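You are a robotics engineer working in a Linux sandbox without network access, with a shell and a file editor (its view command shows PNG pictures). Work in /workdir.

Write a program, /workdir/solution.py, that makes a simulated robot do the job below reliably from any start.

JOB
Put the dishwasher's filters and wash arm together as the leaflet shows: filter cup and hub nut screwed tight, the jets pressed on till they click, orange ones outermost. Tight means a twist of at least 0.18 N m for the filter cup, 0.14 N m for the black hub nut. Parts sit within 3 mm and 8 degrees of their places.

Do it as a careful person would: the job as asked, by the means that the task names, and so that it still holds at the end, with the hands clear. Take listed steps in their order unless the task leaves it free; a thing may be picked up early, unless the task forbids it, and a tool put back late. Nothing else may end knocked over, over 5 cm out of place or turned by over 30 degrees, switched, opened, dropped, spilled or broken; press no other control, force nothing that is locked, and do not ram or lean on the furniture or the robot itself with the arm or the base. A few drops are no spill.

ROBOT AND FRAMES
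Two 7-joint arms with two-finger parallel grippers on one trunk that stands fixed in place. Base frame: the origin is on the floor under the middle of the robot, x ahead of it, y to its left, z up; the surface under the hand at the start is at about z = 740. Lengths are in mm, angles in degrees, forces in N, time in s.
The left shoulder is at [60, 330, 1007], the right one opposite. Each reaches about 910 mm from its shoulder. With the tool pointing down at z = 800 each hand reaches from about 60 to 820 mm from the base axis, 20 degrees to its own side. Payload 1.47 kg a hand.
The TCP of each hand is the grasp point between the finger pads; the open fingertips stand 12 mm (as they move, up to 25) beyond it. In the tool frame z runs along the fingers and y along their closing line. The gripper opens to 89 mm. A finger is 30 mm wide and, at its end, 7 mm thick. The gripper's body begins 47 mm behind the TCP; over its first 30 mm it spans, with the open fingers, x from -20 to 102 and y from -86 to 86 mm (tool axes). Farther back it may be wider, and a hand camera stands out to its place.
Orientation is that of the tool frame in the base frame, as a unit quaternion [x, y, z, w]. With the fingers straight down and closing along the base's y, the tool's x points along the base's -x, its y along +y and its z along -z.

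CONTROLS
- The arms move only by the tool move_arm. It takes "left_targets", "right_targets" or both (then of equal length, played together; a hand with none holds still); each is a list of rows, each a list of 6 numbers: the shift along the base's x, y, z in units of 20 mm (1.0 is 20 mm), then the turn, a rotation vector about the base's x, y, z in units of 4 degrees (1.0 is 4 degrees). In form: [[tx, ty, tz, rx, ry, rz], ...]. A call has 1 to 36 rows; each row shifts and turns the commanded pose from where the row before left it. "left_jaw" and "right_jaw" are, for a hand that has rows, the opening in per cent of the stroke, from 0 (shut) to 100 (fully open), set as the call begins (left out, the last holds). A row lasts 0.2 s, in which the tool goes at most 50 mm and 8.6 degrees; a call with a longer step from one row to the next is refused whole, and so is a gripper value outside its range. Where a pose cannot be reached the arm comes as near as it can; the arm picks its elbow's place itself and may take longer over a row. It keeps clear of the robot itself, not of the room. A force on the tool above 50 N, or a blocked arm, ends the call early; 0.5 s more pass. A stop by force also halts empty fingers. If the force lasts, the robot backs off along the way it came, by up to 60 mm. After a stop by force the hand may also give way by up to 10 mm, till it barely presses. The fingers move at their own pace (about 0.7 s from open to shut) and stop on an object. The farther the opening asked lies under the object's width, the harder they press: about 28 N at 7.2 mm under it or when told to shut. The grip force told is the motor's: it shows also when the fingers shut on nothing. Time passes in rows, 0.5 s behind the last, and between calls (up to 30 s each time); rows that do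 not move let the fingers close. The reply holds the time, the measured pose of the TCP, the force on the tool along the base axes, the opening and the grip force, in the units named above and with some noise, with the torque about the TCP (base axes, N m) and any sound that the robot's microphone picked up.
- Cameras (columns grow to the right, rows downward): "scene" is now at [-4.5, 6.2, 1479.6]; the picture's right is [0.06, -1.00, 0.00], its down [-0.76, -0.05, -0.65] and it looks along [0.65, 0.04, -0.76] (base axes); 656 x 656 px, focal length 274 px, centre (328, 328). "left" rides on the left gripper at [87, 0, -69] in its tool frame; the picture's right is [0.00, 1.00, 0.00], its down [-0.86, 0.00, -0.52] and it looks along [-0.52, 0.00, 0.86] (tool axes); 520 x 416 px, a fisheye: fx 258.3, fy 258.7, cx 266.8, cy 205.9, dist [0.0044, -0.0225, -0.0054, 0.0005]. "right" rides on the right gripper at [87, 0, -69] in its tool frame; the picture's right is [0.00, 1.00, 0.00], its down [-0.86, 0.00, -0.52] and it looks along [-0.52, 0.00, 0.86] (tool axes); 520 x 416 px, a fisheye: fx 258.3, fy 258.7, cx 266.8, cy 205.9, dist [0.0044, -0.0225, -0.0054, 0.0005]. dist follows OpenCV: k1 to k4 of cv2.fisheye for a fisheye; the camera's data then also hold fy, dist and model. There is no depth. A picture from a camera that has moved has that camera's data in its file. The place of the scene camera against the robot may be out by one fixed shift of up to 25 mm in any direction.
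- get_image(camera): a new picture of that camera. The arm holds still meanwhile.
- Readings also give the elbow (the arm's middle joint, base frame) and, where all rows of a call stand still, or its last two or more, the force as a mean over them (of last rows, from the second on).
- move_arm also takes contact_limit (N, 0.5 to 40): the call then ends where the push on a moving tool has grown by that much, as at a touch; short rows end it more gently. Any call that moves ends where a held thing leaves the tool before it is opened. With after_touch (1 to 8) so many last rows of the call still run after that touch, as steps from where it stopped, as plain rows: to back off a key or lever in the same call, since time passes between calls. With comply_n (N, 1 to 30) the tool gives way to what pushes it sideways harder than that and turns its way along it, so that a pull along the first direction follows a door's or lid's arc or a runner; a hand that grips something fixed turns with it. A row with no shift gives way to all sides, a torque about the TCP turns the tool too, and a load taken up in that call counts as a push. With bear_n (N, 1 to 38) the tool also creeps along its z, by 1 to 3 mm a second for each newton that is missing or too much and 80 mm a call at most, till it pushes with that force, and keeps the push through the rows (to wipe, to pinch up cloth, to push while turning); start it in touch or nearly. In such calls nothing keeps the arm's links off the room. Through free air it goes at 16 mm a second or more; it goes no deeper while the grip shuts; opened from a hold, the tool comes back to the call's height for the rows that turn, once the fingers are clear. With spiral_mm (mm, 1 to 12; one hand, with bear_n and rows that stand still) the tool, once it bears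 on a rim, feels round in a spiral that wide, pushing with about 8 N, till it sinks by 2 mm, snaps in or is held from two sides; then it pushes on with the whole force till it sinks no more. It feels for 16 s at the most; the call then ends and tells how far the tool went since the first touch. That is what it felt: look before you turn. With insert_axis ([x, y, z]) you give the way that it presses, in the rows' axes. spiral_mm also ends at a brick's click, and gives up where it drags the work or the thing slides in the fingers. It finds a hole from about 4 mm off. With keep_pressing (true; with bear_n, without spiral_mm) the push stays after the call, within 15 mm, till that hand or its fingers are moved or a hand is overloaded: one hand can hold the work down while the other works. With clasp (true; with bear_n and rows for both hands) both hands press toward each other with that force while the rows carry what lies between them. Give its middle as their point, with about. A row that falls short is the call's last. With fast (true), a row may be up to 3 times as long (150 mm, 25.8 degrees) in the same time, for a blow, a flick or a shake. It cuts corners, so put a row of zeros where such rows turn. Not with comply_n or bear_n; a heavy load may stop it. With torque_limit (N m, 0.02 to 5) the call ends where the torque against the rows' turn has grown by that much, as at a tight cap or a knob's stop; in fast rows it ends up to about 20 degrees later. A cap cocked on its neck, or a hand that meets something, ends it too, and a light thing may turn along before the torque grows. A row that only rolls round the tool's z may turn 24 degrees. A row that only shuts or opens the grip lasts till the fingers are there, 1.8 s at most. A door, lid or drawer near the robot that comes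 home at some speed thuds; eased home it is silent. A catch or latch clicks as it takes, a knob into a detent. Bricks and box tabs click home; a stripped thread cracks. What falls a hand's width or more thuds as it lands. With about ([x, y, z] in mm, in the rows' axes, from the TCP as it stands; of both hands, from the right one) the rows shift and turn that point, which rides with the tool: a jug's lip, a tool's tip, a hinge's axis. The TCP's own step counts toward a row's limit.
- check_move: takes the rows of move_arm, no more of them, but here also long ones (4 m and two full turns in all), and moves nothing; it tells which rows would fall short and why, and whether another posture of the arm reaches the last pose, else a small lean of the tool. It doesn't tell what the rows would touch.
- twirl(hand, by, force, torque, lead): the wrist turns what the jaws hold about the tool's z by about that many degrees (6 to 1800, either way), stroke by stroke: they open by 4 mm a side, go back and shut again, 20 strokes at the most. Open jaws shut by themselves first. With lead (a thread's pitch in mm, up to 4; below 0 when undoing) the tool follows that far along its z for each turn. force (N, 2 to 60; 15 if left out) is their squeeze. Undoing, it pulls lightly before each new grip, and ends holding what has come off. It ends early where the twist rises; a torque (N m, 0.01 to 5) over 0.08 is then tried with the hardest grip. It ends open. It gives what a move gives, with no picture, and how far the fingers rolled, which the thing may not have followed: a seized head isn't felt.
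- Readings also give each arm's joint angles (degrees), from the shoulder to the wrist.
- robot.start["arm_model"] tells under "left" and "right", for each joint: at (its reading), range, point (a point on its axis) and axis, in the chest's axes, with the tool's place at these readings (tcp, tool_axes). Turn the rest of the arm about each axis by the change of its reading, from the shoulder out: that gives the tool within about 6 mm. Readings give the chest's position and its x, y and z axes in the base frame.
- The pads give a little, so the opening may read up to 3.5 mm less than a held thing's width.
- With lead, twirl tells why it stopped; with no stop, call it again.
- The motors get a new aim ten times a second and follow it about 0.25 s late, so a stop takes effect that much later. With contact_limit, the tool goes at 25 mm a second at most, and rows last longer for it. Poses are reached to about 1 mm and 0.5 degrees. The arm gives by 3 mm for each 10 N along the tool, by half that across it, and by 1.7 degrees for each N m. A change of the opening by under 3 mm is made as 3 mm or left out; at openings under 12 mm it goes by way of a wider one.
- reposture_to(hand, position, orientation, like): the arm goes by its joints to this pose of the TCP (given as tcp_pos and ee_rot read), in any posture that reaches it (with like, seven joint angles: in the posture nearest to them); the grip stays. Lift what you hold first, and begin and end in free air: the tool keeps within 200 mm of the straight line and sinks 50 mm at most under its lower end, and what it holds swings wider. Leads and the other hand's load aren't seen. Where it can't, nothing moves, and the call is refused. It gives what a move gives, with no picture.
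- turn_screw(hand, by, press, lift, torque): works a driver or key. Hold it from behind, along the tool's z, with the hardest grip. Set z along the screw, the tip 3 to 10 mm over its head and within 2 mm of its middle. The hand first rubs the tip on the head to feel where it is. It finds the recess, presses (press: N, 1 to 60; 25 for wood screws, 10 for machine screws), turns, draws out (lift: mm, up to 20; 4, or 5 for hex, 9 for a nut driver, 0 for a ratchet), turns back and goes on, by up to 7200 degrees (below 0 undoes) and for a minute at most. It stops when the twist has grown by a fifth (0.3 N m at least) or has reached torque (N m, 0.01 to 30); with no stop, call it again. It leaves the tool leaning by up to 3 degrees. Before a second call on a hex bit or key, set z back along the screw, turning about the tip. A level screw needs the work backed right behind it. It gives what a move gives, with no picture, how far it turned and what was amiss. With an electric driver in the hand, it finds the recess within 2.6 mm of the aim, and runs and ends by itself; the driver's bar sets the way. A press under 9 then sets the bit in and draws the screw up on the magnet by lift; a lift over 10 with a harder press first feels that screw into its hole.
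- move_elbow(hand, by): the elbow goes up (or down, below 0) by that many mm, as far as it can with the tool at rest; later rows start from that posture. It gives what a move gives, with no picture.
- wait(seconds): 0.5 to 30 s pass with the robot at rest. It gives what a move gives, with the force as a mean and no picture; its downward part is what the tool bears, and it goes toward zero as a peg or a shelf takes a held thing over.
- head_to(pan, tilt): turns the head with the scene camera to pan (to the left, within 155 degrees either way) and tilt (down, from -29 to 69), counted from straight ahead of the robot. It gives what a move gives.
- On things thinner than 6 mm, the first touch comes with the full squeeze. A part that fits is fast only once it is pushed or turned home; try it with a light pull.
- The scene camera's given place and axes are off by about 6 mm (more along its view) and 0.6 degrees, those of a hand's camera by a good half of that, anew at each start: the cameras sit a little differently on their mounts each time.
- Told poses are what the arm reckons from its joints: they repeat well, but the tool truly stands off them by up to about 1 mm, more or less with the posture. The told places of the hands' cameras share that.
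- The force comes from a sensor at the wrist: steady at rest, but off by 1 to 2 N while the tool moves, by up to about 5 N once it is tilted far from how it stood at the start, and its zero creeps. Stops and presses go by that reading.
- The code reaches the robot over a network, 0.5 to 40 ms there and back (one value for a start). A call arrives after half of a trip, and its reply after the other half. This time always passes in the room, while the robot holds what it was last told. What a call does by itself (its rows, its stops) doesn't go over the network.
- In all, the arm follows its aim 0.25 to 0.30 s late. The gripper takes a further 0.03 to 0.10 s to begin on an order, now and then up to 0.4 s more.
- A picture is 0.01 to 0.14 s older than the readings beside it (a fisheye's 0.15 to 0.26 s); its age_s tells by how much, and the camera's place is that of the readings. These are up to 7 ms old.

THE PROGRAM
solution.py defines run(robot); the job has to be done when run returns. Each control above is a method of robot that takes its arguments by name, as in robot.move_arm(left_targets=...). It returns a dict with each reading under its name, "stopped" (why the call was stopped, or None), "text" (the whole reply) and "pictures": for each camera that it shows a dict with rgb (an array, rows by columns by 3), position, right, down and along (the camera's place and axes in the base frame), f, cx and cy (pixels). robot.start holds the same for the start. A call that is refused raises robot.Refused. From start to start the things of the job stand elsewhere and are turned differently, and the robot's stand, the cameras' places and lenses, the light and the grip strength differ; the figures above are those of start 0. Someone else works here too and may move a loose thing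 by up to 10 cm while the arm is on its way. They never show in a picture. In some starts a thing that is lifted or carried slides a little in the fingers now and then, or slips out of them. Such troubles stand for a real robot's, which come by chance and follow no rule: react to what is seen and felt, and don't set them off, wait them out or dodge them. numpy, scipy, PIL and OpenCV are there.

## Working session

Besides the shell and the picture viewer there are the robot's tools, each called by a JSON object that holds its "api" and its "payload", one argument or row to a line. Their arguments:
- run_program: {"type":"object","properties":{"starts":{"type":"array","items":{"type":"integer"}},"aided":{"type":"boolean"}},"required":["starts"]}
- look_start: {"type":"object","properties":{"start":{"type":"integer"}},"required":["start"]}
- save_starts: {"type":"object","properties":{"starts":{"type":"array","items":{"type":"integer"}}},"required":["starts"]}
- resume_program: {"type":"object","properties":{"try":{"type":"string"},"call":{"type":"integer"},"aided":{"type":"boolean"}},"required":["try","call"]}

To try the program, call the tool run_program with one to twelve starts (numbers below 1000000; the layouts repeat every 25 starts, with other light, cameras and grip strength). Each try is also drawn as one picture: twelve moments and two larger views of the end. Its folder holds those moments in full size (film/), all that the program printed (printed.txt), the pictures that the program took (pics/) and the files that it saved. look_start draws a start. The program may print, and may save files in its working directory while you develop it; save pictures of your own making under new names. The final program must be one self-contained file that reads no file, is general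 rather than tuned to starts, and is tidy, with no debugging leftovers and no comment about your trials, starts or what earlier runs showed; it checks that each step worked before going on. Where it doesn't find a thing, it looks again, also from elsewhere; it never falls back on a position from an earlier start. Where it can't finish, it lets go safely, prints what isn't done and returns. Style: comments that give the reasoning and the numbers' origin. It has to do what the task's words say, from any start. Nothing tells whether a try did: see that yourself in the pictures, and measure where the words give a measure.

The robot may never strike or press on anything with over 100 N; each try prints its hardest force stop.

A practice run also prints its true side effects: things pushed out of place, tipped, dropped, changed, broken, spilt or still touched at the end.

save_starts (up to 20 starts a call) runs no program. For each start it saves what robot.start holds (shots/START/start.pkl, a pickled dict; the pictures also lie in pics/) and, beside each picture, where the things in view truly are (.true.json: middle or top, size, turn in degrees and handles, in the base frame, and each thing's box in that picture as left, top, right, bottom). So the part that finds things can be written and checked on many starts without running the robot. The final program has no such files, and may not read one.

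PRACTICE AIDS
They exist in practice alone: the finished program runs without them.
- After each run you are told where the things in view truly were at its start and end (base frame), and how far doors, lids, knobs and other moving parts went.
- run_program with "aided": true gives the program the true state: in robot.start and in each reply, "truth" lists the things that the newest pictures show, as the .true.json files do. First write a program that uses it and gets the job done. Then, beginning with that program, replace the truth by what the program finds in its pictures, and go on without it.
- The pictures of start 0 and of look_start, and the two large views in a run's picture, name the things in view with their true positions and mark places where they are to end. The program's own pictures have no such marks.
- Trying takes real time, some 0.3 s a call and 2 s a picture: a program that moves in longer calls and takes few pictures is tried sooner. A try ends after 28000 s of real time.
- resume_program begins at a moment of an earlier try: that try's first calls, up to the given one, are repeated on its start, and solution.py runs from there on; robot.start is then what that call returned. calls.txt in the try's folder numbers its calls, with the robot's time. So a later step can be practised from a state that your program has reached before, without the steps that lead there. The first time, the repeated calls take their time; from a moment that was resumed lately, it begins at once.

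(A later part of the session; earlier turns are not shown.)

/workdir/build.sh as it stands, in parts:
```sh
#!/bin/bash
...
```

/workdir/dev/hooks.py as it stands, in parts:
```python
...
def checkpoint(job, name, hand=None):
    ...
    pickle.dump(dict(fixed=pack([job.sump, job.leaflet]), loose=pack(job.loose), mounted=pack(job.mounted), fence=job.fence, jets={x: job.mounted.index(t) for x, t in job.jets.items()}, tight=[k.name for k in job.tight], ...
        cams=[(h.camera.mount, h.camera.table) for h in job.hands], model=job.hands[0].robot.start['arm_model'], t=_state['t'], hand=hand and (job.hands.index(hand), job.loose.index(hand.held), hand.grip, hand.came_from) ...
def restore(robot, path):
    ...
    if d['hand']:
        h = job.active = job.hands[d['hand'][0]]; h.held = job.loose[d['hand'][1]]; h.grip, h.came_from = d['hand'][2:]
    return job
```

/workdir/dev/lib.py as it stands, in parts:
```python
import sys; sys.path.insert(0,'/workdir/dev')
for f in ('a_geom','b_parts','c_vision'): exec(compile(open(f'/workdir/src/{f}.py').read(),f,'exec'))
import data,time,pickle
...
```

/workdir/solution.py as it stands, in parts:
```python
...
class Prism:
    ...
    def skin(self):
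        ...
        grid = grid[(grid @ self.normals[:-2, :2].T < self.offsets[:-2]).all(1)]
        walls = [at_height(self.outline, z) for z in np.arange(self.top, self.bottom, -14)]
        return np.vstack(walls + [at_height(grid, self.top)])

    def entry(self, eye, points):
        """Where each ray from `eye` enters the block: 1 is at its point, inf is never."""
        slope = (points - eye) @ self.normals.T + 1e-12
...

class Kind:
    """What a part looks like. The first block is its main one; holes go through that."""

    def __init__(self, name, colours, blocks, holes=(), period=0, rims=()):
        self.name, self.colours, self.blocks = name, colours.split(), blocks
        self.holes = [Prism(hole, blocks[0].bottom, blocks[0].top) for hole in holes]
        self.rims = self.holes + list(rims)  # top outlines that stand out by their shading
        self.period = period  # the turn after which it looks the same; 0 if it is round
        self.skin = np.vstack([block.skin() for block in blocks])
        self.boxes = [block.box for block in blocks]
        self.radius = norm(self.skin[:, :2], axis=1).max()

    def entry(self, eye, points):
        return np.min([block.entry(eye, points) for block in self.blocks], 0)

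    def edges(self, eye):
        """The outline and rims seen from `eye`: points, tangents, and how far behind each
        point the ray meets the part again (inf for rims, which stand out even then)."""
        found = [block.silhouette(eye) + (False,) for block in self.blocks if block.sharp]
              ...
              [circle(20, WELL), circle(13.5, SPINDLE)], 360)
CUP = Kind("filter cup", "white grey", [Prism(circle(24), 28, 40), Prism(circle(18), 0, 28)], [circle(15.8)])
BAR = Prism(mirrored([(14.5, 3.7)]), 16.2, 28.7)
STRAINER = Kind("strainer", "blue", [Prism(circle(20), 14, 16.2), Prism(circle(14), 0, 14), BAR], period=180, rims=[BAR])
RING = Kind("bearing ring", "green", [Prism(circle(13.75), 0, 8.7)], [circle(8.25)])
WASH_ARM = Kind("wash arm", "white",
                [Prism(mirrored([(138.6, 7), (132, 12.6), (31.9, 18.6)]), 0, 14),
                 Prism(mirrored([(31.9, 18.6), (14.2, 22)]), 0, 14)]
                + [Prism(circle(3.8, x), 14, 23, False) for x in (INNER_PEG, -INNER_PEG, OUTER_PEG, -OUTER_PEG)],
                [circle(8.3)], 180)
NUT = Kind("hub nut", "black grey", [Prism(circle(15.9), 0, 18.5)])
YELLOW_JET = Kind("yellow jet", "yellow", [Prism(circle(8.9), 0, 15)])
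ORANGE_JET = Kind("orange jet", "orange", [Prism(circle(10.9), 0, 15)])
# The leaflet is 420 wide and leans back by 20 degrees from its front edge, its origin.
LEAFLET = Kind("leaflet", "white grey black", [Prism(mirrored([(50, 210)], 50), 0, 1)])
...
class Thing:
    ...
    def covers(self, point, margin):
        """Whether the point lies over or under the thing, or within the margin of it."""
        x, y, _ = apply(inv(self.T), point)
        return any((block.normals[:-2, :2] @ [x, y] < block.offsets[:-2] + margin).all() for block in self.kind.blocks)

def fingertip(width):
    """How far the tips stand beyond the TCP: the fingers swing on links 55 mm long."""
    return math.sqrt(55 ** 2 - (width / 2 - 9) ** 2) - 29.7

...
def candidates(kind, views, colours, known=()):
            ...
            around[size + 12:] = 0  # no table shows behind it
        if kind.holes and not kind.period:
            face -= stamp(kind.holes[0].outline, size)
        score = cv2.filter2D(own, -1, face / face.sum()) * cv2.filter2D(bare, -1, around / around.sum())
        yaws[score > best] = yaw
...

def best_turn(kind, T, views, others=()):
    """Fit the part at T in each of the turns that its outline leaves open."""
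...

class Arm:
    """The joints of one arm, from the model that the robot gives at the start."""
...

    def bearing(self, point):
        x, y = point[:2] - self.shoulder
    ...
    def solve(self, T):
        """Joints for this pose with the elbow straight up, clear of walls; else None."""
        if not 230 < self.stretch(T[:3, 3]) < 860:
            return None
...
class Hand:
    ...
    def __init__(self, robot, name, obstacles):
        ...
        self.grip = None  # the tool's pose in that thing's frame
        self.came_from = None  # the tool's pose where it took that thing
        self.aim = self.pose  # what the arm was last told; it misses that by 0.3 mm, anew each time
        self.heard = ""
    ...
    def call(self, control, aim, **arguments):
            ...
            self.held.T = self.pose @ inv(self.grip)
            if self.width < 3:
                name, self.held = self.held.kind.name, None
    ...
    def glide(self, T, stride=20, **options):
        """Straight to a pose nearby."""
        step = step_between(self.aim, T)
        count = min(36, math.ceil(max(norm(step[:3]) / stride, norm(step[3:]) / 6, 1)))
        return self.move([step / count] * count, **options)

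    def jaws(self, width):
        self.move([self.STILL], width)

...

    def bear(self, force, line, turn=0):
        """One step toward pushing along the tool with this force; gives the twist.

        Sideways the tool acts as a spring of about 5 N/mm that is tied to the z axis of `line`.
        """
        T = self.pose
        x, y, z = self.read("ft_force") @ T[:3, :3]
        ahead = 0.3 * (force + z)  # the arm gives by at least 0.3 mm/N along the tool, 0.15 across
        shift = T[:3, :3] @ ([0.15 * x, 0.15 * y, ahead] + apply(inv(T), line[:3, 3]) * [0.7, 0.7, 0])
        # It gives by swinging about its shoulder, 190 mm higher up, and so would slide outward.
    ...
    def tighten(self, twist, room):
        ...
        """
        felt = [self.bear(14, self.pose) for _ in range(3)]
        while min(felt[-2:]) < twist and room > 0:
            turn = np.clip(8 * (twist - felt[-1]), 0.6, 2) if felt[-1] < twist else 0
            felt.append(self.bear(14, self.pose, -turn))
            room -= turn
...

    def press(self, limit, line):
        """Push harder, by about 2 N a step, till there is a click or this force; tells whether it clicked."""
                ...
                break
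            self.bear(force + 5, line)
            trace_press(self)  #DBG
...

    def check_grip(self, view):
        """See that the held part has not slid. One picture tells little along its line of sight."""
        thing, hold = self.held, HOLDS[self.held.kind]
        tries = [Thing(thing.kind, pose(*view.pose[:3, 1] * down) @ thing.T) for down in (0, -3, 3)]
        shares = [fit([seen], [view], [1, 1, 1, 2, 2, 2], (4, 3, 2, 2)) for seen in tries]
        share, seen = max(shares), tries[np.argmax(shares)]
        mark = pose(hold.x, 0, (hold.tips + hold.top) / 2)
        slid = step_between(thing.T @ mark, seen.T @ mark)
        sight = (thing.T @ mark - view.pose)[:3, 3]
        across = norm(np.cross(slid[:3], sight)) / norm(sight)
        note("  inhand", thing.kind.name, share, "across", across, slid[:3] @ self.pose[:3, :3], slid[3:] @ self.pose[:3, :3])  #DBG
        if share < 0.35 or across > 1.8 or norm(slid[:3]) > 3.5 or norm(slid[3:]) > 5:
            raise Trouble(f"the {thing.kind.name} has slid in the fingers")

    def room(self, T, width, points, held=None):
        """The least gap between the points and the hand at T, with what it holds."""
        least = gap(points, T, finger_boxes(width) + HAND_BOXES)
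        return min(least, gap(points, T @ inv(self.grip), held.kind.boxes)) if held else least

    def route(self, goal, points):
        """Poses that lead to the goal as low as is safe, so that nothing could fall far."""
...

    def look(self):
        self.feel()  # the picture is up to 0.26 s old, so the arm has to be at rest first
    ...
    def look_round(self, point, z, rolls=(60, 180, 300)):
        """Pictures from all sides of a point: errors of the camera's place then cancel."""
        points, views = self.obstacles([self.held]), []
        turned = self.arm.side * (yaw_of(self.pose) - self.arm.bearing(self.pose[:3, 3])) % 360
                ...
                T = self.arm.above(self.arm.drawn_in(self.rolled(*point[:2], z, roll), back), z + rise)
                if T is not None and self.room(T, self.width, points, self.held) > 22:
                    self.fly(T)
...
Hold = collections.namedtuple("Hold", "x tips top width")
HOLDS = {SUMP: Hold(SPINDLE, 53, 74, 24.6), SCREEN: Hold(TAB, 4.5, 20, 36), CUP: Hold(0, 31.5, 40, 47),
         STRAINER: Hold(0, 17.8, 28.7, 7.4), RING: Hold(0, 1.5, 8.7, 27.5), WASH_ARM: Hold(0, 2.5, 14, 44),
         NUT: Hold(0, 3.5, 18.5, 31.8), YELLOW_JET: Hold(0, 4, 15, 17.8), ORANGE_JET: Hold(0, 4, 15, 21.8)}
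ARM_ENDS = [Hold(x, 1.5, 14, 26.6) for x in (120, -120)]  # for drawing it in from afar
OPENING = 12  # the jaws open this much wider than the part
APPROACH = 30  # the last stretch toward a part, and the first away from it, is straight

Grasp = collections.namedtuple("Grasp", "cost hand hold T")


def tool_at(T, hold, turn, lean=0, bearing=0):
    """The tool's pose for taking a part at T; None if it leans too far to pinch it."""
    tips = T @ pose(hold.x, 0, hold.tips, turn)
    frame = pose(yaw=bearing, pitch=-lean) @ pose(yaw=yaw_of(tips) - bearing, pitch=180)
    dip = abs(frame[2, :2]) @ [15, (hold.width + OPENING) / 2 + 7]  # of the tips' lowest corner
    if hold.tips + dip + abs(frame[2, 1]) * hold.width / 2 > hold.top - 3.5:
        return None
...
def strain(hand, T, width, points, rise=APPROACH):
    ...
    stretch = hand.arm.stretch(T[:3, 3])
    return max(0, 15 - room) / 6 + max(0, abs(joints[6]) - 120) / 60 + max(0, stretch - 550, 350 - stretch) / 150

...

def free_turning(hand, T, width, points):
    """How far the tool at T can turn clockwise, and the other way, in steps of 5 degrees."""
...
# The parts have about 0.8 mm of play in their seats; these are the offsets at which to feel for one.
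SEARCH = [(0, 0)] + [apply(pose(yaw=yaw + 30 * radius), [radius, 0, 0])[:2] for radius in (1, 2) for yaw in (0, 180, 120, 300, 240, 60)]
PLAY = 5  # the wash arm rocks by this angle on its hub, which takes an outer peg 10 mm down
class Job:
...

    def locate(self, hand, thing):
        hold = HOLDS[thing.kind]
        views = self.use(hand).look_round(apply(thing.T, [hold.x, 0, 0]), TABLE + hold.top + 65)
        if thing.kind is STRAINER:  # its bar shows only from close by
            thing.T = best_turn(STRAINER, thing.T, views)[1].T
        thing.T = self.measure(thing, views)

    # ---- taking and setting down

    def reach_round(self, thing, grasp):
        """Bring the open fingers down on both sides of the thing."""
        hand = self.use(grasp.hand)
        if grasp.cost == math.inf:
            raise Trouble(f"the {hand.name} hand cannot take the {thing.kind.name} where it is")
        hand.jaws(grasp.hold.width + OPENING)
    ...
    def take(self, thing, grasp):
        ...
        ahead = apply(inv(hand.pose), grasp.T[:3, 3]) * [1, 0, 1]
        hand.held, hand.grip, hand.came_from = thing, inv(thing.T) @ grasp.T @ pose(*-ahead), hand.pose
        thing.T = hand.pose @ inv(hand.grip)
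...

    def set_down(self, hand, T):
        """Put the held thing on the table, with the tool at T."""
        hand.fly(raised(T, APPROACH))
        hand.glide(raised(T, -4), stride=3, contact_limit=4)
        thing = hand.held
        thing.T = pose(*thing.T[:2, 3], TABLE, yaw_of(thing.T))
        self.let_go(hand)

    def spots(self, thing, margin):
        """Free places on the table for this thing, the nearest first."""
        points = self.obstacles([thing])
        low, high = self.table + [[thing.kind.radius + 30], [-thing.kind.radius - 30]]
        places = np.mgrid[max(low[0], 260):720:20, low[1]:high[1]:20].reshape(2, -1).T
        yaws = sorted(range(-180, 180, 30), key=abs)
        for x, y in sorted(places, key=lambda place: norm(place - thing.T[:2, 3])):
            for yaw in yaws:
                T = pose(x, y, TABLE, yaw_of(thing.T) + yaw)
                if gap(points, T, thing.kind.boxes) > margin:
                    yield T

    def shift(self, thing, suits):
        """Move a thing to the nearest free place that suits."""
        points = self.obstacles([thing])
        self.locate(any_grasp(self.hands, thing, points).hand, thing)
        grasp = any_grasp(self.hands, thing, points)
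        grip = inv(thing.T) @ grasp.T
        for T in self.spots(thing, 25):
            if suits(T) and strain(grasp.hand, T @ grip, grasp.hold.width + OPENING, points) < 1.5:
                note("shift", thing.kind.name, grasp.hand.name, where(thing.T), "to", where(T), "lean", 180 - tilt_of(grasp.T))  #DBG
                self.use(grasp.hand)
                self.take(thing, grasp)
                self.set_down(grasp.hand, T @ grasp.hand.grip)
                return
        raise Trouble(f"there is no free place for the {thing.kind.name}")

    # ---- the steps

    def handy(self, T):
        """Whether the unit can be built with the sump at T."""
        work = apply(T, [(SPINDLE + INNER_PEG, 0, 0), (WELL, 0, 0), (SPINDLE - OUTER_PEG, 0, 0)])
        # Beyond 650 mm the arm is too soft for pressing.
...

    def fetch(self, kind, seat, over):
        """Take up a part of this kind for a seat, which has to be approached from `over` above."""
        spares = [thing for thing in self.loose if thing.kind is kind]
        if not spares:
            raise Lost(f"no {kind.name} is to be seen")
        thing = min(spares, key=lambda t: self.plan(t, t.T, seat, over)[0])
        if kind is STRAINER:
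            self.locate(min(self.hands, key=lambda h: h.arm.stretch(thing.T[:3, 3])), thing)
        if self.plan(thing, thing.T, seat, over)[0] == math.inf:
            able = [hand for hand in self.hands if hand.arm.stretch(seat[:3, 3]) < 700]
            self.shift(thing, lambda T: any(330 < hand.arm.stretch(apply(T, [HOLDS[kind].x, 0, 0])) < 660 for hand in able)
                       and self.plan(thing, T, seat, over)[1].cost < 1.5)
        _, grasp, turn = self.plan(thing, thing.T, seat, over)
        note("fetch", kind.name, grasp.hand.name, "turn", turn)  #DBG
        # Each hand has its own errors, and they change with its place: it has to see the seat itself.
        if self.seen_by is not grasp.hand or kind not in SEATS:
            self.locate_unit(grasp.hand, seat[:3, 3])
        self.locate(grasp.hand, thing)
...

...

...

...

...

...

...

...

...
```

View /tmp/a.png

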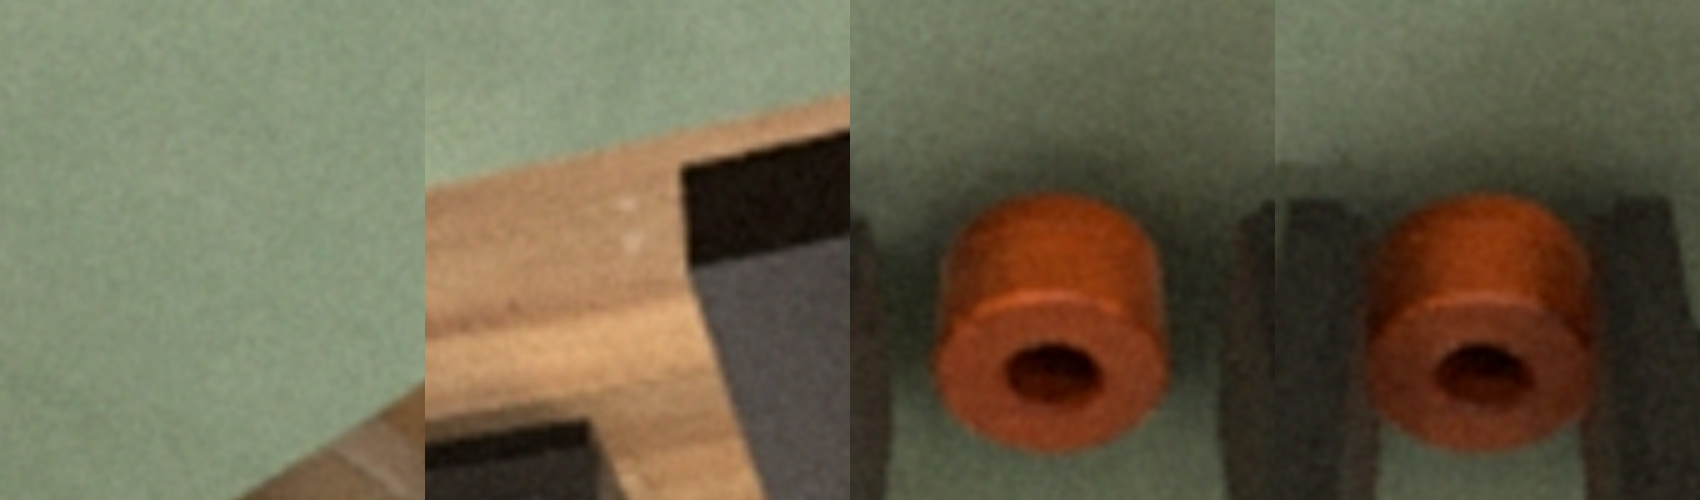

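```bash
cd /workdir && cp -r src /tmp/src_031 && cat > /tmp/ed.py <<'E'
def sub(f,a,b):
    s=open(f).read(); assert s.count(a)==1,(f,a,s.count(a)); open(f,'w').write(s.replace(a,b))
def between(f,a,b,new):
    s=open(f).read(); i=s.index(a); k=s.index(b,i) if b else len(s); open(f,'w').write(s[:i]+new+s[k:])
g,p,v,d,e,j=('/workdir/src/'+n+'.py' for n in ('a_geom','b_parts','c_vision','d_hand','e_plan','f_job'))
E
cat > /tmp/e1.py <<'E'
exec(open('/tmp/ed.py').read())
# ---- parts
sub(p,"walls = [at_height(self.outline, z) for z in np.arange(self.top, self.bottom, -14)]",
      "walls = [at_height(self.outline, z) for z in [*np.arange(self.top, self.bottom, -14), self.bottom]]")
between(p,"class Kind:","    def entry(self, eye, points):\n        return np.min",'''class Kind:
    """What a part looks like. The first block is its main one; holes go through that."""

    def __init__(self, name, colours, blocks, holes=(), period=0, rims=(), tilts=()):
        self.name, self.colours, self.blocks = name, colours.split(), blocks
        self.holes = [Prism(hole, blocks[0].bottom, blocks[0].top) for hole in holes]
        self.rims = self.holes + list(rims)  # top outlines that stand out by their shading
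        self.period = period  # the turn after which it looks the same; 0 if it is round
        self.tilts = tilts  # the angles from upright at which it can lie after a fall
        self.waist = np.array([0, 0, (blocks[0].bottom + blocks[0].top) / 2])
        self.skin = np.vstack([block.skin() for block in blocks])
        self.boxes = [block.box for block in blocks]
        self.radius = norm(self.skin[:, :2], axis=1).max()

    def lowest(self, T):
        return apply(T, self.skin)[:, 2].min()

''')
between(p,'CUP = Kind(','WASH_ARM = Kind','''CUP = Kind("filter cup", "white grey", [Prism(circle(24), 28, 40), Prism(circle(18), 0, 28)],
           [circle(15.8)], tilts=(78, 180))
BAR = Prism(mirrored([(14.5, 3.7)]), 16.2, 28.7)
STRAINER = Kind("strainer", "blue", [Prism(circle(20), 14, 16.2), Prism(circle(14), 0, 14), BAR],
                period=180, rims=[BAR], tilts=(67, 143))
RING = Kind("bearing ring", "green", [Prism(circle(13.75), 0.2, 8.4)], tilts=(90,))
''')
between(p,'NUT = Kind(','# The leaflet is','''# The bore in its foot tells which way up the nut or a jet lies.
NUT = Kind("hub nut", "black grey", [Prism(circle(15.8), 0.3, 18.4)],
           rims=[Prism(circle(7), 0, 0.3)], tilts=(90, 180))
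BORE = Prism(circle(4.5), 0, 0.4)
YELLOW_JET = Kind("yellow jet", "yellow", [Prism(circle(8.75), 0.4, 14.6)], rims=[BORE], tilts=(90, 180))
ORANGE_JET = Kind("orange jet", "orange", [Prism(circle(10.75), 0.4, 14.6)], rims=[BORE], tilts=(90, 180))
''')
between(p,'        x, y, _ = apply(inv(self.T), point)','\n\ndef fingertip','''        outline = cv2.convexHull(apply(self.T, self.kind.skin)[:, :2].astype(np.float32))
        return cv2.pointPolygonTest(outline, point[:2].tolist(), True) > -margin

    @property
    def fallen(self):
        return tilt_of(self.T) > 30
''')
# ---- vision
sub(v,'''        if kind.holes and not kind.period:
            face -= stamp(kind.holes[0].outline, size)
''','')
between(v,"def best_turn(",None,'''def lying(kind, T, tilt):
    """The poses on the table in which the part, tilted so far, could make the patch of colour at T."""
    yaws = range(0, 360, 30) if tilt % 180 else [0]
    spins = range(0, kind.period or 1, 180 if kind.radius > 30 else 45 if tilt else 15)
    for yaw, spin in itertools.product(yaws, spins):
        turned = pose(yaw=yaw_of(T) + yaw, pitch=tilt) @ pose(yaw=spin)
        middle = apply(turned, kind.skin).mean(0) * bool(tilt)
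        yield pose(*T[:2, 3] - middle[:2], TABLE - kind.lowest(turned)) @ turned


def identify(kind, T, views, others):
    """The best fit of a part near T, upright or fallen over, and the share of its edges that it meets."""
    def rate(P):
        thing = Thing(kind, P)
        share = fit([thing], views, ON_TABLE, others=others)
        edges = sum(len(view.clear_edges(thing, others)[0]) for view in views)
        return (share - 0.4) * edges, share, thing  # edges met speak for a pose, the rest against it

    def best(tilts):
        return max((rate(P) for tilt in tilts for P in lying(kind, T, tilt)), key=lambda rated: rated[0])

    if kind.tilts:
        views = sorted(views, key=lambda view: norm((view.pose - T)[:3, 3]))[:6]
    _, share, thing = best([0] + [tilt for tilt in kind.tilts if tilt == 180])
    if kind.tilts and share < 0.7:
        _, share, thing = best([0, *kind.tilts])
    return share, thing


def find(kind, views, known, guesses=()):
    """A part of this kind that lies on the table and is none of the known things."""
    for T in [*guesses, *candidates(kind, views, kind.colours, known)[:3]]:
        share, thing = identify(kind, T, views, known)
        if share > GOOD_FIT:
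            return thing
    return None
''')
# ---- hand
sub(d,'''            if self.width < 3:''','''            if self.width < 3 or "left the tool" in str(self.reading["stopped"]):''')
sub(d,'''        self.came_from = None  # the tool's pose where it took that thing
''','')
sub(d,'''    def bear(self, force, line, turn=0):
        """One step toward pushing along the tool with this force; gives the twist.

        Sideways the tool acts as a spring of about 5 N/mm that is tied to the z axis of `line`.
        """
        T = self.pose
''','''    def bear(self, force, turn=0, line=None):
        """One step toward pushing along the tool with this force; gives the twist.

        Sideways the tool gives way, or acts as a spring of 5 N/mm that is tied to the z axis of `line`.
        """
        T = self.pose
        stray = np.zeros(3) if line is None else apply(inv(T), line[:3, 3]) * [1, 1, 0]
''')
sub(d,"+ apply(inv(T), line[:3, 3]) * [0.7, 0.7, 0])","+ 0.7 * stray)")
sub(d,"self.bear(14, self.pose) for","self.bear(14) for")
sub(d,"self.bear(14, self.pose, -turn)","self.bear(14, -turn)")
sub(d,"def press(self, limit, line):","def press(self, limit, line=None):")
sub(d,"self.bear(force + 5, line)","self.bear(force + 5, line=line)")
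between(d,"    def check_grip(","    def room(",'''    def check_grip(self, view):
        """See where the held part is, and allow for it if it has slid in the fingers."""
        def rate(down):
            seen = Thing(thing.kind, pose(*view.pose[:3, 1] * down) @ thing.T)
            share = fit([seen], [view], [4, 4, 4, 4, 4, 2], (4, 3, 2, 2))
            slid = norm(apply(seen.T - thing.T, thing.kind.skin), axis=1).max()
            return share - 0.01 * min(slid, 10), slid, seen.T

        thing = self.held
        share, slid, T = max(map(rate, (0, -3, 3, -6, 6)), key=lambda rated: rated[0])
        note("  inhand", thing.kind.name, share, "slid", slid, step_between(thing.T, T).reshape(2, 3).dot(self.pose[:3, :3]).ravel())  #DBG
        if share < 0.4:
            raise Trouble(f"the {thing.kind.name} sits askew in the fingers")
        if slid > 2:  # less than that is within the error of one picture
            thing.T, self.grip = T, inv(T) @ self.pose

''')
between(d,"    def route(","    def look(",'''    def joints_for(self, T):
        joints = self.arm.solve(T)
        if joints is None:
            raise Trouble(f"the {self.name} hand does not reach {T[:3, 3].round()}")
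        return joints

    def swing(self, T):
        """To a pose by the joints: along straight lines the elbow would stray."""
        if self.call("reposture_to", T, hand=self.name, position=T[:3, 3].tolist(), like=self.joints_for(T).tolist(),
                     orientation=Rotation.from_matrix(T[:3, :3]).as_quat().tolist()):
            raise Trouble(f"the {self.name} arm was stopped on its way")

    def fly(self, goal):
        """Take the empty hand to the goal, over whatever is in the way."""
        def room(T):
            return min(self.room(T, self.width, points), 2 * (T[2, 3] - 30 - TABLE))

        if norm(step_between(self.pose, goal)) < 2:
            return
        points, now = self.obstacles(), self.read("joint angles")
        # The arm's model is good to 6 mm, and its path between two poses is not promised.
        offset = pose(*(self.pose - self.arm.forward(now)[0])[:3, 3])
        needed = min(20, room(self.pose), room(goal), room(offset @ goal)) - 2
        for z in range(760, 1100, 30):
            stops = [self.arm.above(T, z) for T in (self.pose, goal) if T[2, 3] < z] + [goal]
            if any(T is None for T in stops):
                continue
            joints = [now, *map(self.joints_for, stops)]
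            if all(room(offset @ T) >= needed for leg in zip(joints, joints[1:]) for T in self.arm.way(*leg)):
                for T in stops:
                    self.swing(T)
                return
        raise Trouble(f"the {self.name} hand has no clear way to {goal[:3, 3].round()}")

    def carry(self, goal):
        """Take the held part there slowly and no higher than need be, so that a fall would be a small one."""
        def lowest_safe(T):
            floor = TABLE + APPROACH - self.held.kind.lowest(T @ inv(self.grip))
            return T[2, 3] + next(rise for rise in itertools.count(floor, 8)
                                  if self.room(raised(T, rise), self.width, points, self.held) >= needed)

        points = self.obstacles([self.held])
        needed = min(16, *(self.room(T, self.width, points, self.held) for T in (self.pose, goal))) - 1
        way = self.arm.way(self.read("joint angles"), self.joints_for(goal))
        way[0] = self.pose
        heights = ndimage.maximum_filter1d([lowest_safe(T) for T in way], 3)
        stops = [self.aim, *(raised(T, z - T[2, 3]) for T, z in zip(way, heights)), goal]
        steps = [step for leg in zip(stops, stops[1:]) for step in rows(*leg, 25)]
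        for first in range(0, len(steps), 36):
            if self.move(steps[first:first + 36]):
                raise Trouble(f"the {self.name} arm was stopped on its way")
        note("  carried", len(steps), "top", heights.max(), "joints off", (self.read("joint angles") - self.joints_for(goal)).round())  #DBG
        self.swing(goal)  # back to the posture in which the seat was measured

''')
between(d,"        step = step_between(self.aim, T)\n        count","\n    def jaws",'''        return self.move(rows(self.aim, T, stride), **options)
''')
sub(d,"    def bearing(self, point):",'''    def way(self, start, end):
        """The tool's poses between two postures, about 20 mm or 7 degrees apart."""
        count = 2 + int(max(abs(end - start) / [1.7, 1.7, 1.7, 2.5, 7, 4, 7]))
        return [self.forward(joints)[0] for joints in np.linspace(start, end, count)]

    def bearing(self, point):''')
sub(d,"class Arm:",'''APPROACH = 30  # the last stretch toward a part, and the first away from it, is straight


def rows(A, B, stride):
    """Equal steps from one pose to another, of that length and 8 degrees at most; 36 fill a call."""
    step = step_between(A, B)
    count = min(36, math.ceil(max(norm(step[:3]) / stride, norm(step[3:]) / 8, 1)))
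    return [step / count] * count


class Arm:''')
sub(d,"if not 230 < self.stretch(T[:3, 3]) < 860:","if self.stretch(apply(T, [0, 0, -250])) < 230 or self.stretch(T[:3, 3]) > 900:  # wrist and TCP")
sub(d,"points, views = self.obstacles([self.held]), []","points, views = self.obstacles(), []")
sub(d,"self.room(T, self.width, points, self.held) > 22","self.room(T, self.width, points) > 22")
# ---- planning
sub(e,"APPROACH = 30  # the last stretch toward a part, and the first away from it, is straight\n","")
sub(e,"RING: Hold(0, 1.5, 8.7, 27.5)","RING: Hold(0, 1.5, 8.4, 27.5)")
sub(e,"CUP: Hold(0, 31.5, 40, 47)","CUP: Hold(0, 30, 40, 47)")
sub(e,"YELLOW_JET: Hold(0, 4, 15, 17.8), ORANGE_JET: Hold(0, 4, 15, 21.8)","YELLOW_JET: Hold(0, 4, 14.6, 17.8), ORANGE_JET: Hold(0, 4, 14.6, 21.8)")
sub(e,"    return max(0, 15 - room) / 6 + max(0, abs(joints[6]) - 120) / 60 + max(0, stretch - 550, 350 - stretch) / 150",
"""    wrist = max(0, abs(joints[6]) - 120) / 60 + max(0, abs(joints[4]) - 30) / 30
    return max(0, 15 - room) / 6 + wrist + max(0, stretch - 550, 350 - stretch) / 150""")
sub(e,"def free_turning(",'''# The gripper's body keeps 15 mm over the table between these leans; the first lowers the camera.
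LEANS = (10, -62)


def righting_grasp(hands, thing, points):
    """A grasp across a fallen part, with its top toward the camera: leaning back then raises that."""
    kind, grasps = thing.kind, []
    hold = Hold(0, 0, 0, 2 * kind.radius)
    x, y, z = thing.T[:3, 2]
    for yaw in range(0, 360, 15) if z < -0.99 else math.degrees(math.atan2(-y, -x)) + np.array([0, -9, 9]):
        # The part lies 7 mm from the pads' corner that will end lowest.
        T = tool(*apply(thing.T, kind.waist), yaw, LEANS[0]) @ pose(8)
        corner = apply(T, [15, 0, fingertip(hold.width)])[2]
        T = T @ pose(z=(kind.lowest(thing.T) + 1.5 - corner) / T[2, 2])
        askew = 3 * abs(T[:2, 1] @ [x, y])
        grasps += [Grasp(strain(hand, T, hold.width + OPENING, points) + askew, hand, hold, T) for hand in hands]
    return min(grasps, key=lambda grasp: grasp.cost)


def free_turning(''')
# ---- job
between(j,"    def locate(self, hand, thing):","    # ---- taking and setting down",'''    def locate(self, hand, thing):
        """Measure a loose part from all sides; once more if it was not in the middle of the pictures."""
        hold, others = HOLDS[thing.kind], self.things([thing])
        for _ in range(2):
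            views = self.use(hand).look_round(apply(thing.T, [hold.x, 0, 0]), TABLE + hold.top + 65)
            seen = find(thing.kind, views, others, [thing.T])
            if not seen:
                raise Lost(f"the {thing.kind.name} is not where it was")
            note("  locate", thing.kind.name, where(seen.T), "tilt", tilt_of(seen.T), "moved", apart(seen.T, thing.T))  #DBG
            before, thing.T = thing.T, seen.T
            if apart(before, thing.T) < 25:
                return

''')
sub(j,'''        hand.held, hand.grip, hand.came_from = thing, inv(thing.T) @ grasp.T @ pose(*-ahead), hand.pose''',
      '''        hand.held, hand.grip = thing, inv(thing.T) @ grasp.T @ pose(*-ahead)''')
between(j,"    def set_down(","    # ---- the steps",'''    def set_down(self, hand, T):
        """Put the held thing on the table, with the tool at T."""
        hand.carry(raised(T, APPROACH))
        hand.glide(raised(T, -6), stride=3, contact_limit=4)
        self.let_go(hand)

    def place_for(self, thing, hand, grip, suits=lambda T: True):
        """The tool's pose for putting a thing, held so, on the nearest free place that suits."""
        points, width = self.obstacles([thing]), max(hand.width, HOLDS[thing.kind].width) + OPENING
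        low, high = self.table + [[thing.kind.radius + 60], [-thing.kind.radius - 60]]
        places = np.mgrid[max(low[0], 260):720:20, low[1]:high[1]:20].reshape(2, -1).T
        for x, y in sorted(places, key=lambda place: norm(place - thing.T[:2, 3])):
            for yaw in sorted(range(-180, 180, 30), key=abs):
                T = pose(x, y, TABLE, yaw_of(thing.T) + yaw)
                if gap(points, T, thing.kind.boxes) > 25 and strain(hand, T @ grip, width, points) < 1.5 and suits(T):
                    return T @ grip
        raise Trouble(f"there is no free place for the {thing.kind.name}")

    def shift(self, thing, suits):
        """Move a thing to the nearest free place that suits."""
        points = self.obstacles([thing])
        self.locate(any_grasp(self.hands, thing, points).hand, thing)
        if not thing.fallen:
            grasp = any_grasp(self.hands, thing, points)
            T = self.place_for(thing, grasp.hand, inv(thing.T) @ grasp.T, suits)
            note("shift", thing.kind.name, grasp.hand.name, where(thing.T), "to", where(T), "lean", 180 - tilt_of(grasp.T))  #DBG
            self.take(thing, grasp)
            self.set_down(grasp.hand, T)

    def tip_up(self, thing):
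        """Turn a fallen part toward upright as far as the hand can lean; its weight does the rest."""
        points = self.obstacles([thing])
        hand = righting_grasp(self.hands, thing, points).hand
        self.locate(hand, thing)
        if thing.fallen:
            grasp = righting_grasp([hand], thing, points)
            end = tool(0, 0, 0, 0, max(LEANS[1], LEANS[0] - tilt_of(thing.T)))
            end = raised(end, -thing.kind.lowest(end @ inv(grasp.T) @ thing.T)) @ pose(8, 0, -fingertip(grasp.hold.width) * 0)
            T = self.place_for(thing, hand, end)
            note("tip up", thing.kind.name, hand.name, tilt_of(thing.T), where(thing.T), "to", where(T))  #DBG
            self.take(thing, grasp)
            self.set_down(hand, T)
            self.locate(hand, thing)

'''.replace(" @ pose(8, 0, -fingertip(grasp.hold.width) * 0)",""))
between(j,"    def fetch(","    def take_again(",'''    def fetch(self, kind, seat, over):
        """Take up a part of this kind for a seat, which has to be approached from `over` above."""
        def handy(T):
            near = any(330 < hand.arm.stretch(apply(T, [HOLDS[kind].x, 0, 0])) < 660 for hand in self.hands
                       if hand.arm.stretch(seat[:3, 3]) < 700)
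            return near and self.plan(thing, T, seat, over)[1].cost < 1.5

        spares = [thing for thing in self.loose if thing.kind is kind]
        if not spares:
            raise Lost(f"no {kind.name} is to be seen")
        thing = min(spares, key=lambda t: (t.fallen, self.plan(t, t.T, seat, over)[0]))
        if kind is STRAINER:  # which way its bar lies shows only from close by
            self.locate(self.nearest_hand(thing), thing)
        for _ in range(6):
            cost, grasp, turn = self.plan(thing, thing.T, seat, over)
            if thing.fallen:
                self.tip_up(thing)
            elif cost == math.inf:
                self.shift(thing, handy)
            else:
                note("fetch", kind.name, grasp.hand.name, "turn", turn)  #DBG
                # Each hand has its own errors, and they change with its place: it has to see the seat itself.
                if self.seen_by is not grasp.hand or kind not in SEATS:
                    self.locate_unit(grasp.hand, seat[:3, 3])
                self.locate(grasp.hand, thing)
                grasp = best_grasp(grasp.hand, kind, thing.T, self.obstacles([thing]), [turn] if kind is SCREEN else None)
                if grasp.cost < math.inf and not thing.fallen:
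                    thing.T = thing.T @ pose(yaw=yaw_of(grasp.T) - yaw_of(thing.T) - turn)  # held as the seat asks
                    self.take(thing, grasp)
                    return grasp.hand, thing
        raise Trouble(f"the {kind.name} cannot be brought into a position to be taken")

    def hover(self, hand, T):
        """Bring the held part over T, and see how it sits in the fingers and that the unit is still there."""
        hand.carry(raised(T, 18) @ hand.grip)
        view = hand.look()
        hand.check_grip(view)
        base = self.on_sump(WASH_ARM) or self.on_sump(SCREEN) or self.sump
        share = fit([Thing(base.kind, base.T)], [view], [2, 2, 1, 0, 0, 1], (4, 3, 2), self.things([base]))
        note("  base", base.kind.name, share)  #DBG
        if share < 0.3:
            raise Trouble(f"the {base.kind.name} has moved")
        hand.glide(raised(T, 6) @ hand.grip, stride=5, contact_limit=4)

    def feel_in(self, hand, goal):
        """Lower the held part to the tool's pose `goal`. Where it lands on a rim, it is lifted and tried
        beside the place where it went deepest. Tells whether it went in."""
        centre, deepest, offsets = [0, 0], math.inf, list(SEARCH)
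        while offsets:
            x, y = centre + offsets.pop(0)
            hand.glide(pose(x, y, (hand.pose - goal)[2, 3] + 3) @ goal, stride=3)
            hand.glide(pose(x, y, -4) @ goal, stride=2, contact_limit=4)
            *landed, short = (hand.pose - goal)[:3, 3]
            note("  seated", hand.held.kind.name, x, y, "off", (hand.pose - goal)[:3, 3], "F", hand.read("ft_force"))  #DBG
            if short < 2.5:
                return True
            if short < deepest - 1.2:
                centre, deepest, offsets = landed, short, list(SEARCH[1:])
        return False

    def set_on(self, kind):
        """Bring a part onto its seat, or onto the start of its thread, and keep hold of it."""
        seat = SEATS[kind]
        hand, thing = self.fetch(kind, self.sump.T @ pose(seat.x, 0, seat.end), seat.over - seat.end)
        rest, fall = self.sump.T @ pose(seat.x, 0, seat.rest), seat.over - seat.rest
        self.hover(hand, raised(rest, fall))
        if not self.feel_in(hand, rest @ hand.grip):
            hand.glide(raised(rest, fall + 18) @ hand.grip, stride=5)
            raise Trouble(f"the {kind.name} does not go into its seat")
        self.loose.remove(thing)
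        self.mounted.append(thing)
        hand.held, thing.T = None, rest
        return hand

''')
sub(j,"SEARCH = [(0, 0)] + [apply(pose(yaw=yaw + 30 * radius), [radius, 0, 0])[:2] for radius in (1, 2) for yaw in (0, 180, 120, 300, 240, 60)]",
"""SEARCH = [np.zeros(2)] + [apply(pose(yaw=yaw + 30 * radius), [radius, 0, 0])[:2]
                          for radius in (1, 2) for yaw in (0, 180, 120, 300, 240, 60)]""")
sub(j,'''            hand = hand or self.take_again(thing)
''','''            if hand and abs(hand.grip[2, 3] - tool_at(np.eye(4), HOLDS[kind], 0)[2, 3]) > 2:
                hand = self.let_go(hand)  # it has slid too far to be turned in this grip
            hand = hand or self.take_again(thing)
''')
sub(j,"fit([t], views, [1, 1, 1, 1, 1, 10], others","fit([t], views, [1, 1, 1, 0, 0, 10], others")
between(j,"    def rocked(","    def persist(",'''    def rocked(self, x, tilt):
        """How the wash arm moves when the peg at x is pushed down."""
        hub = self.on_sump(WASH_ARM).T @ pose(z=14)
        return hub @ pose(pitch=np.sign(x) * tilt) @ inv(hub)

    def rock_down(self, hand, x, touch):
        """Come down to the pose `touch` over a peg, then follow that peg till it bears."""
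        hand.heard = ""
        for step in range(PLAY + 9):
            T = self.rocked(x, min(step, PLAY)) @ raised(touch, min(0, PLAY - step))
            if hand.glide(T, stride=3, contact_limit=6) or hand.feel() > 2.5:
                note("  rock", step, hand.read("ft_force"))  #DBG
                return
        hand.glide(raised(touch, APPROACH), stride=5)
        raise Trouble("the peg is not where it was")

    def start_jet(self, kind, x):
        """Set a jet on a peg, and press it as hard as the grip allows: it slides from 21 N on."""
        hand, thing = self.fetch(kind, self.peg(x), 9)
        self.hover(hand, raised(self.peg(x), 9))
        checkpoint(self, f"press{x:.0f}", hand)  #DBG
        for along, across in (0, 0), (-2, 0), (2, 0), (0, -2), (0, 2):  # the peg's tip leads it in from 2 mm off
            touch = self.peg(x) @ pose(along, across, 7.5) @ hand.grip
            self.rock_down(hand, x, touch)
            for _ in range(4):  # lightly, so that the hand follows the peg's lead before the jet cocks
                hand.bear(8)
            hand.press(9)
            # By now a jet that is on its peg stands lower than this pose, one on the peg's rim 1 to 2 mm higher.
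            proud = (hand.pose - self.rocked(x, PLAY) @ touch)[2, 3]
            note("  proud", proud, hand.read("ft_force"), "off", apply(inv(self.rocked(x, PLAY) @ touch), hand.pose[:3, 3]))  #DBG
            if proud < 0.6:
                clicked = hand.press(18, hand.pose)
                hand.ease()
                self.loose.remove(thing)
                self.mounted.append(thing)
                self.jets[x], thing.T = thing, raised(self.peg(x), 4)
                self.let_go(hand)
                return clicked
            hand.ease()
            hand.glide(raised(touch, 6), stride=3)
        hand.glide(raised(touch, APPROACH), stride=5)
        raise Trouble(f"the {kind.name} does not find its peg")

    def drive_jet(self, hand, x):
        """Press on a jet's top with the shut fingertips."""
        jet, points = self.jets[x], self.obstacles([self.jets[x]])
        top = self.peg(x) @ pose(z=6 + HOLDS[jet.kind].top + fingertip(0))
        touch = min((top @ tool(0, 0, 0, turn) for turn in range(0, 360, 30)),
                    key=lambda T: strain(hand, raised(T, -5), 0, points))
        hand.jaws(0)
        hand.fly(raised(touch, APPROACH))
        self.rock_down(hand, x, touch)
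        clicked = hand.press(36)
        hand.ease()
        hand.glide(raised(hand.pose, APPROACH), stride=5)
        hand.jaws(40)
        return clicked

    def press_jet(self, kind, x):
        """Press a jet onto the wash arm's peg at x till it clicks, and see that it sits."""
        self.line_up(np.sign(x) if kind is ORANGE_JET else -1, 10)
        clicked = x not in self.jets and self.start_jet(kind, x)
        jet = self.jets[x]
        hand = self.nearest_hand(jet)
        for last in (False, True):
            views = self.locate_unit(hand, self.peg(x)[:3, 3])
            middle = apply(self.peg(x), [(0, 0, 8)])
            if sum(view.shows(kind.colours, view.project(middle))[0] for view in views) < len(views) / 2:
                self.mounted.remove(self.jets.pop(x))
                raise Lost(f"the {kind.name} has come off its peg")
            note("  jet", step_between(self.peg(x), (lambda t: (fit([t], views, [2, 2, 4, 20, 20, 0]), t.T)[1])(Thing(kind, raised(self.peg(x), 3)))))  #DBG
            if clicked or last:
                jet.T = self.peg(x)
                return self.check_seat(jet, self.peg(x), views)
            clicked = self.drive_jet(hand, x)

''')
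sub(j,"        for _ in range(4):\n            try:","        for _ in range(8):\n            try:")
sub(j,"                self.set_down(hand, hand.came_from)","""                level = pose(*hand.held.T[:2, 3], hand.held.kind.lowest(hand.held.T), yaw_of(hand.held.T))
                self.set_down(hand, self.place_for(hand.held, hand, inv(level) @ hand.pose))""")
h='/workdir/dev/hooks.py'
sub(h,", hand.grip, hand.came_from))",", hand.grip))"); sub(h,"h.grip, h.came_from = d['hand'][2:]","h.grip = d['hand'][2]")
E
python /tmp/e1.py && ./build.sh && python -m pyflakes solution.py 2>&1 | head
```

```text
python3.13: No module named pyflakes
```

```bash
cd /workdir && cat > /tmp/e2.py <<'E'
exec(open('/tmp/ed.py').read())
sub(e,"CUP: Hold(0, 30, 40, 47)","CUP: Hold(0, 31.5, 40, 47)")
sub(j,"seen = find(thing.kind, views, others, [thing.T])","seen = find(thing.kind, views, others, [] if thing.fallen else [thing.T])")
between(d,"        def lowest_safe(T):","        way = self.arm.way(",'''        def lowest_safe(T):
            floor = T[2, 3] + TABLE + APPROACH - self.held.kind.lowest(T @ inv(self.grip))
            rooms = {}
            for z in np.arange(floor, floor + 170, 8):
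                rooms[z] = self.room(raised(T, z - T[2, 3]), self.width, points, self.held)
                if rooms[z] > 15:
                    break
            if max(rooms.values()) < 3:
                raise Trouble(f"the {self.held.kind.name} cannot be carried to {goal[:3, 3].round()}")
            return max(rooms, key=rooms.get)

        points = self.obstacles([self.held])
''')
E
python /tmp/e2.py && cat > /tmp/topple.py <<'E'


def topple(job, thing):
    """Experiment: tip the part 72 degrees away from upright."""
    points = job.obstacles([thing]); kind = thing.kind
    hand = job.nearest_hand(thing); job.locate(hand, thing)
    hold = Hold(0, 0, 0, 2 * kind.radius); x, y, z = thing.T[:3, 2]; gs = []
    for yaw in range(0, 360, 15) if z > 0.99 else math.degrees(math.atan2(y, x)) + np.array([0, -9, 9]):
        T = tool(*apply(thing.T, kind.waist), yaw, LEANS[0]) @ pose(8)
        corner = apply(T, [15, 0, fingertip(hold.width)])[2]
        T = T @ pose(z=(max(kind.lowest(thing.T) + 1.5, apply(thing.T, kind.waist)[2] - 14) - corner) / T[2, 2])
        gs.append(Grasp(strain(hand, T, hold.width + OPENING, points) + 3 * abs(T[:2, 1] @ [x, y]), hand, hold, T))
    grasp = min(gs, key=lambda g: g.cost)
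    end = tool(0, 0, 0, 0, LEANS[1]); end = raised(end, -kind.lowest(end @ inv(grasp.T) @ thing.T))
    T = job.place_for(thing, hand, end)
    note('TOPPLE', kind.name, hand.name, where(T))
    job.take(thing, grasp); job.set_down(hand, T); job.locate(hand, thing)


def run(robot):
    job = Job(robot); job.persist(job.get_bearings)
    for kind, n in ((ORANGE_JET, 2), (NUT, 2), (YELLOW_JET, 2), (CUP, 1), (STRAINER, 1), (RING, 1)):
        try:
            job.free_hands()
            thing = min((t for t in job.loose if t.kind is kind), key=lambda t: job.nearest_hand(t).arm.stretch(t.T[:3, 3]))
            for _ in range(n): topple(job, thing)
            print(kind.name, 'toppled to', round(tilt_of(thing.T)), end=': ')
            for _ in range(3):
                if thing.fallen: job.tip_up(thing); print(round(tilt_of(thing.T)), end=' ')
            print()
        except Trouble as t:
            print('EXP', t); note('EXP', t); job.free_hands(); job.take_stock(job.sweep())
    job.park()
E
./build.sh /tmp/topple.py; python lay.py | head -30 | cut -c1-200
```

```text
0 [425.3, 182.1, 1041.4] [416.4, -202.8, 1034.8] [3.7, 49.4] 274 258.3 258.3
    nut 715,-399,749 3 32x32x19 | strainer 523,276,754 -102 40x40x29 | sump 713,226,796 -43 179x120x112 | cup 652,430,760 -138 48x48x40 | ring 718,418,744 93 28x27x9 | oj 593,-171,747 -9 22x22x15 | oj
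1 [365.7, 139.4, 1079.5] [434.2, -159.6, 1020.0] [7.4, 51.1] 329 258.3 258.3
    nut 437,-195,749 -50 32x32x19 | strainer 745,298,754 -147 40x40x29 | sump 656,77,796 16 179x120x112 | cup 673,520,760 -100 48x48x40 | ring 709,397,744 89 28x27x9 | oj 493,242,747 -74 22x22x15 | oj
2 [431.1, 167.9, 997.0] [388.1, -251.7, 1104.6] [3.5, 53.1] 295 258.3 258.3
    nut 356,-166,749 27 32x32x19 | strainer 610,207,754 43 40x40x29 | sump 623,63,796 -1 179x120x112 | cup 518,457,760 -3 48x48x40 | ring 704,336,744 78 28x27x9 | oj 458,-168,747 117 22x22x15 | oj 553
3 [430.6, 170.5, 1074.2] [408.1, -217.9, 1090.4] [-2.0, 50.1] 253 258.3 258.3
    nut 596,-157,749 170 32x32x19 | strainer 706,478,754 -127 40x40x29 | sump 713,-43,796 -78 179x120x112 | cup 586,429,760 -157 48x48x40 | ring 525,118,744 -4 28x27x9 | oj 417,-62,747 -123 22x22x15 |
4 [435.8, 155.1, 1018.7] [464.1, -263.7, 1020.8] [10.2, 59.4] 321 258.3 258.3
    nut 613,-245,749 134 32x32x19 | strainer 484,431,754 -26 40x40x29 | sump 580,18,796 105 179x120x112 | cup 694,479,760 60 48x48x40 | ring 752,101,744 -91 28x27x9 | oj 489,-153,747 98 22x22x15 | oj 
5 [380.0, 570.8, 1068.8] [423.3, -187.2, 1061.9] [-6.6, 55.9] 259 258.3 258.3
    nut 543,-129,749 31 32x32x19 | strainer 549,225,754 180 40x40x29 | sump 413,62,796 163 179x120x112 | cup 756,153,760 -20 48x48x40 | ring 651,278,744 177 28x27x9 | oj 514,-300,747 -5 22x22x15 | oj 
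6 [445.8, 124.3, 1042.4] [453.9, -305.1, 1010.5] [0.2, 50.8] 248 258.3 258.3
    nut 720,-337,749 -153 32x32x19 | strainer 424,252,754 2 40x40x29 | sump 561,-137,796 -87 179x120x112 | cup 591,376,760 137 48x48x40 | ring 721,301,744 -4 28x27x9 | oj 464,-169,747 -178 22x22x15 | 
7 [431.6, 167.9, 1074.1] [468.2, -274.8, 996.0] [3.6, 52.7] 249 258.3 258.3
    nut 480,-224,749 93 32x32x19 | strainer 426,401,754 172 40x40x29 | sump 659,1,796 4 179x120x112 | cup 632,426,760 17 48x48x40 | ring 674,334,744 24 28x27x9 | oj 483,-53,747 1 22x22x15 | oj 501,79,
8 [388.3, 54.1, 1056.7] [401.1, -231.3, 1081.6] [2.7, 54.2] 251 258.3 258.3
    nut 715,-183,749 -39 32x32x19 | strainer 655,44,754 30 40x40x29 | sump 469,-7,796 143 179x120x112 | cup 576,366,760 111 48x48x40 | ring 752,309,744 -174 28x27x9 | oj 340,-204,747 9 22x22x15 | oj 5
9 [460.5, 225.7, 996.2] [378.0, -105.1, 1072.3] [1.4, 52.3] 309 258.3 258.3
    nut 568,87,749 16 32x32x19 | strainer 479,304,754 161 40x40x29 | sump 742,103,796 -31 179x120x112 | cup 502,160,760 77 48x48x40 | ring 567,357,744 76 28x27x9 | oj 489,-98,747 177 22x22x15 | oj 778
10 [432.6, 164.2, 1037.8] [420.2, -194.8, 1032.0] [6.4, 51.5] 250 258.3 258.3
    nut 421,18,749 37 32x32x19 | strainer 706,277,754 -18 40x40x29 | sump 535,136,796 -165 179x120x112 | cup 716,146,760 115 48x48x40 | ring 615,452,744 153 28x27x9 | oj 441,-123,747 -49 22x22x15 | oj
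11 [354.0, 602.1, 1032.2] [373.6, -121.0, 1069.2] [4.5, 50.9] 247 258.3 258.3
    nut 498,-79,749 -151 32x32x19 | strainer 808,424,754 -3 40x40x29 | sump 685,61,796 34 179x120x112 | cup 765,222,760 50 48x48x40 | ring 527,390,744 27 28x27x9 | oj 523,74,747 1 22x22x15 | oj 578,-2
12 [351.5, 172.8, 1102.3] [433.2, -164.6, 1038.1] [0.9, 54.3] 280 258.3 258.3
    nut 666,-57,749 106 32x32x19 | strainer 594,200,754 -107 40x40x29 | sump 441,73,796 49 179x120x112 | cup 569,451,760 89 48x48x40 | ring 709,162,744 128 28x27x9 | oj 482,-108,747 -85 22x22x15 | oj 
13 [321.5, 633.3, 1019.7] [441.1, -139.0, 1027.9] [10.4, 43.3] 324 258.3 258.3
    nut 528,-204,749 -179 32x32x19 | strainer 735,347,754 37 40x40x29 | sump 477,221,796 -98 179x120x112 | cup 602,492,760 -140 48x48x40 | ring 762,422,744 -119 28x27x9 | oj 454,-101,747 -77 22x22x15 
14 [388.2, 50.5, 1059.4] [400.9, -231.7, 1034.6] [-1.3, 52.6] 262 258.3 258.3
    nut 464,-379,749 65 32x32x19 | strainer 698,375,754 71 40x40x29 | sump 454,-38,796 5 179x120x112 | cup 715,143,760 -109 48x48x40 | ring 726,66,744 -53 28x27x9 | oj 470,-330,747 80 22x22x15 | oj 56Exception ignored on flushing sys.stdout:
BrokenPipeError: [Errno 32] Broken pipe
```

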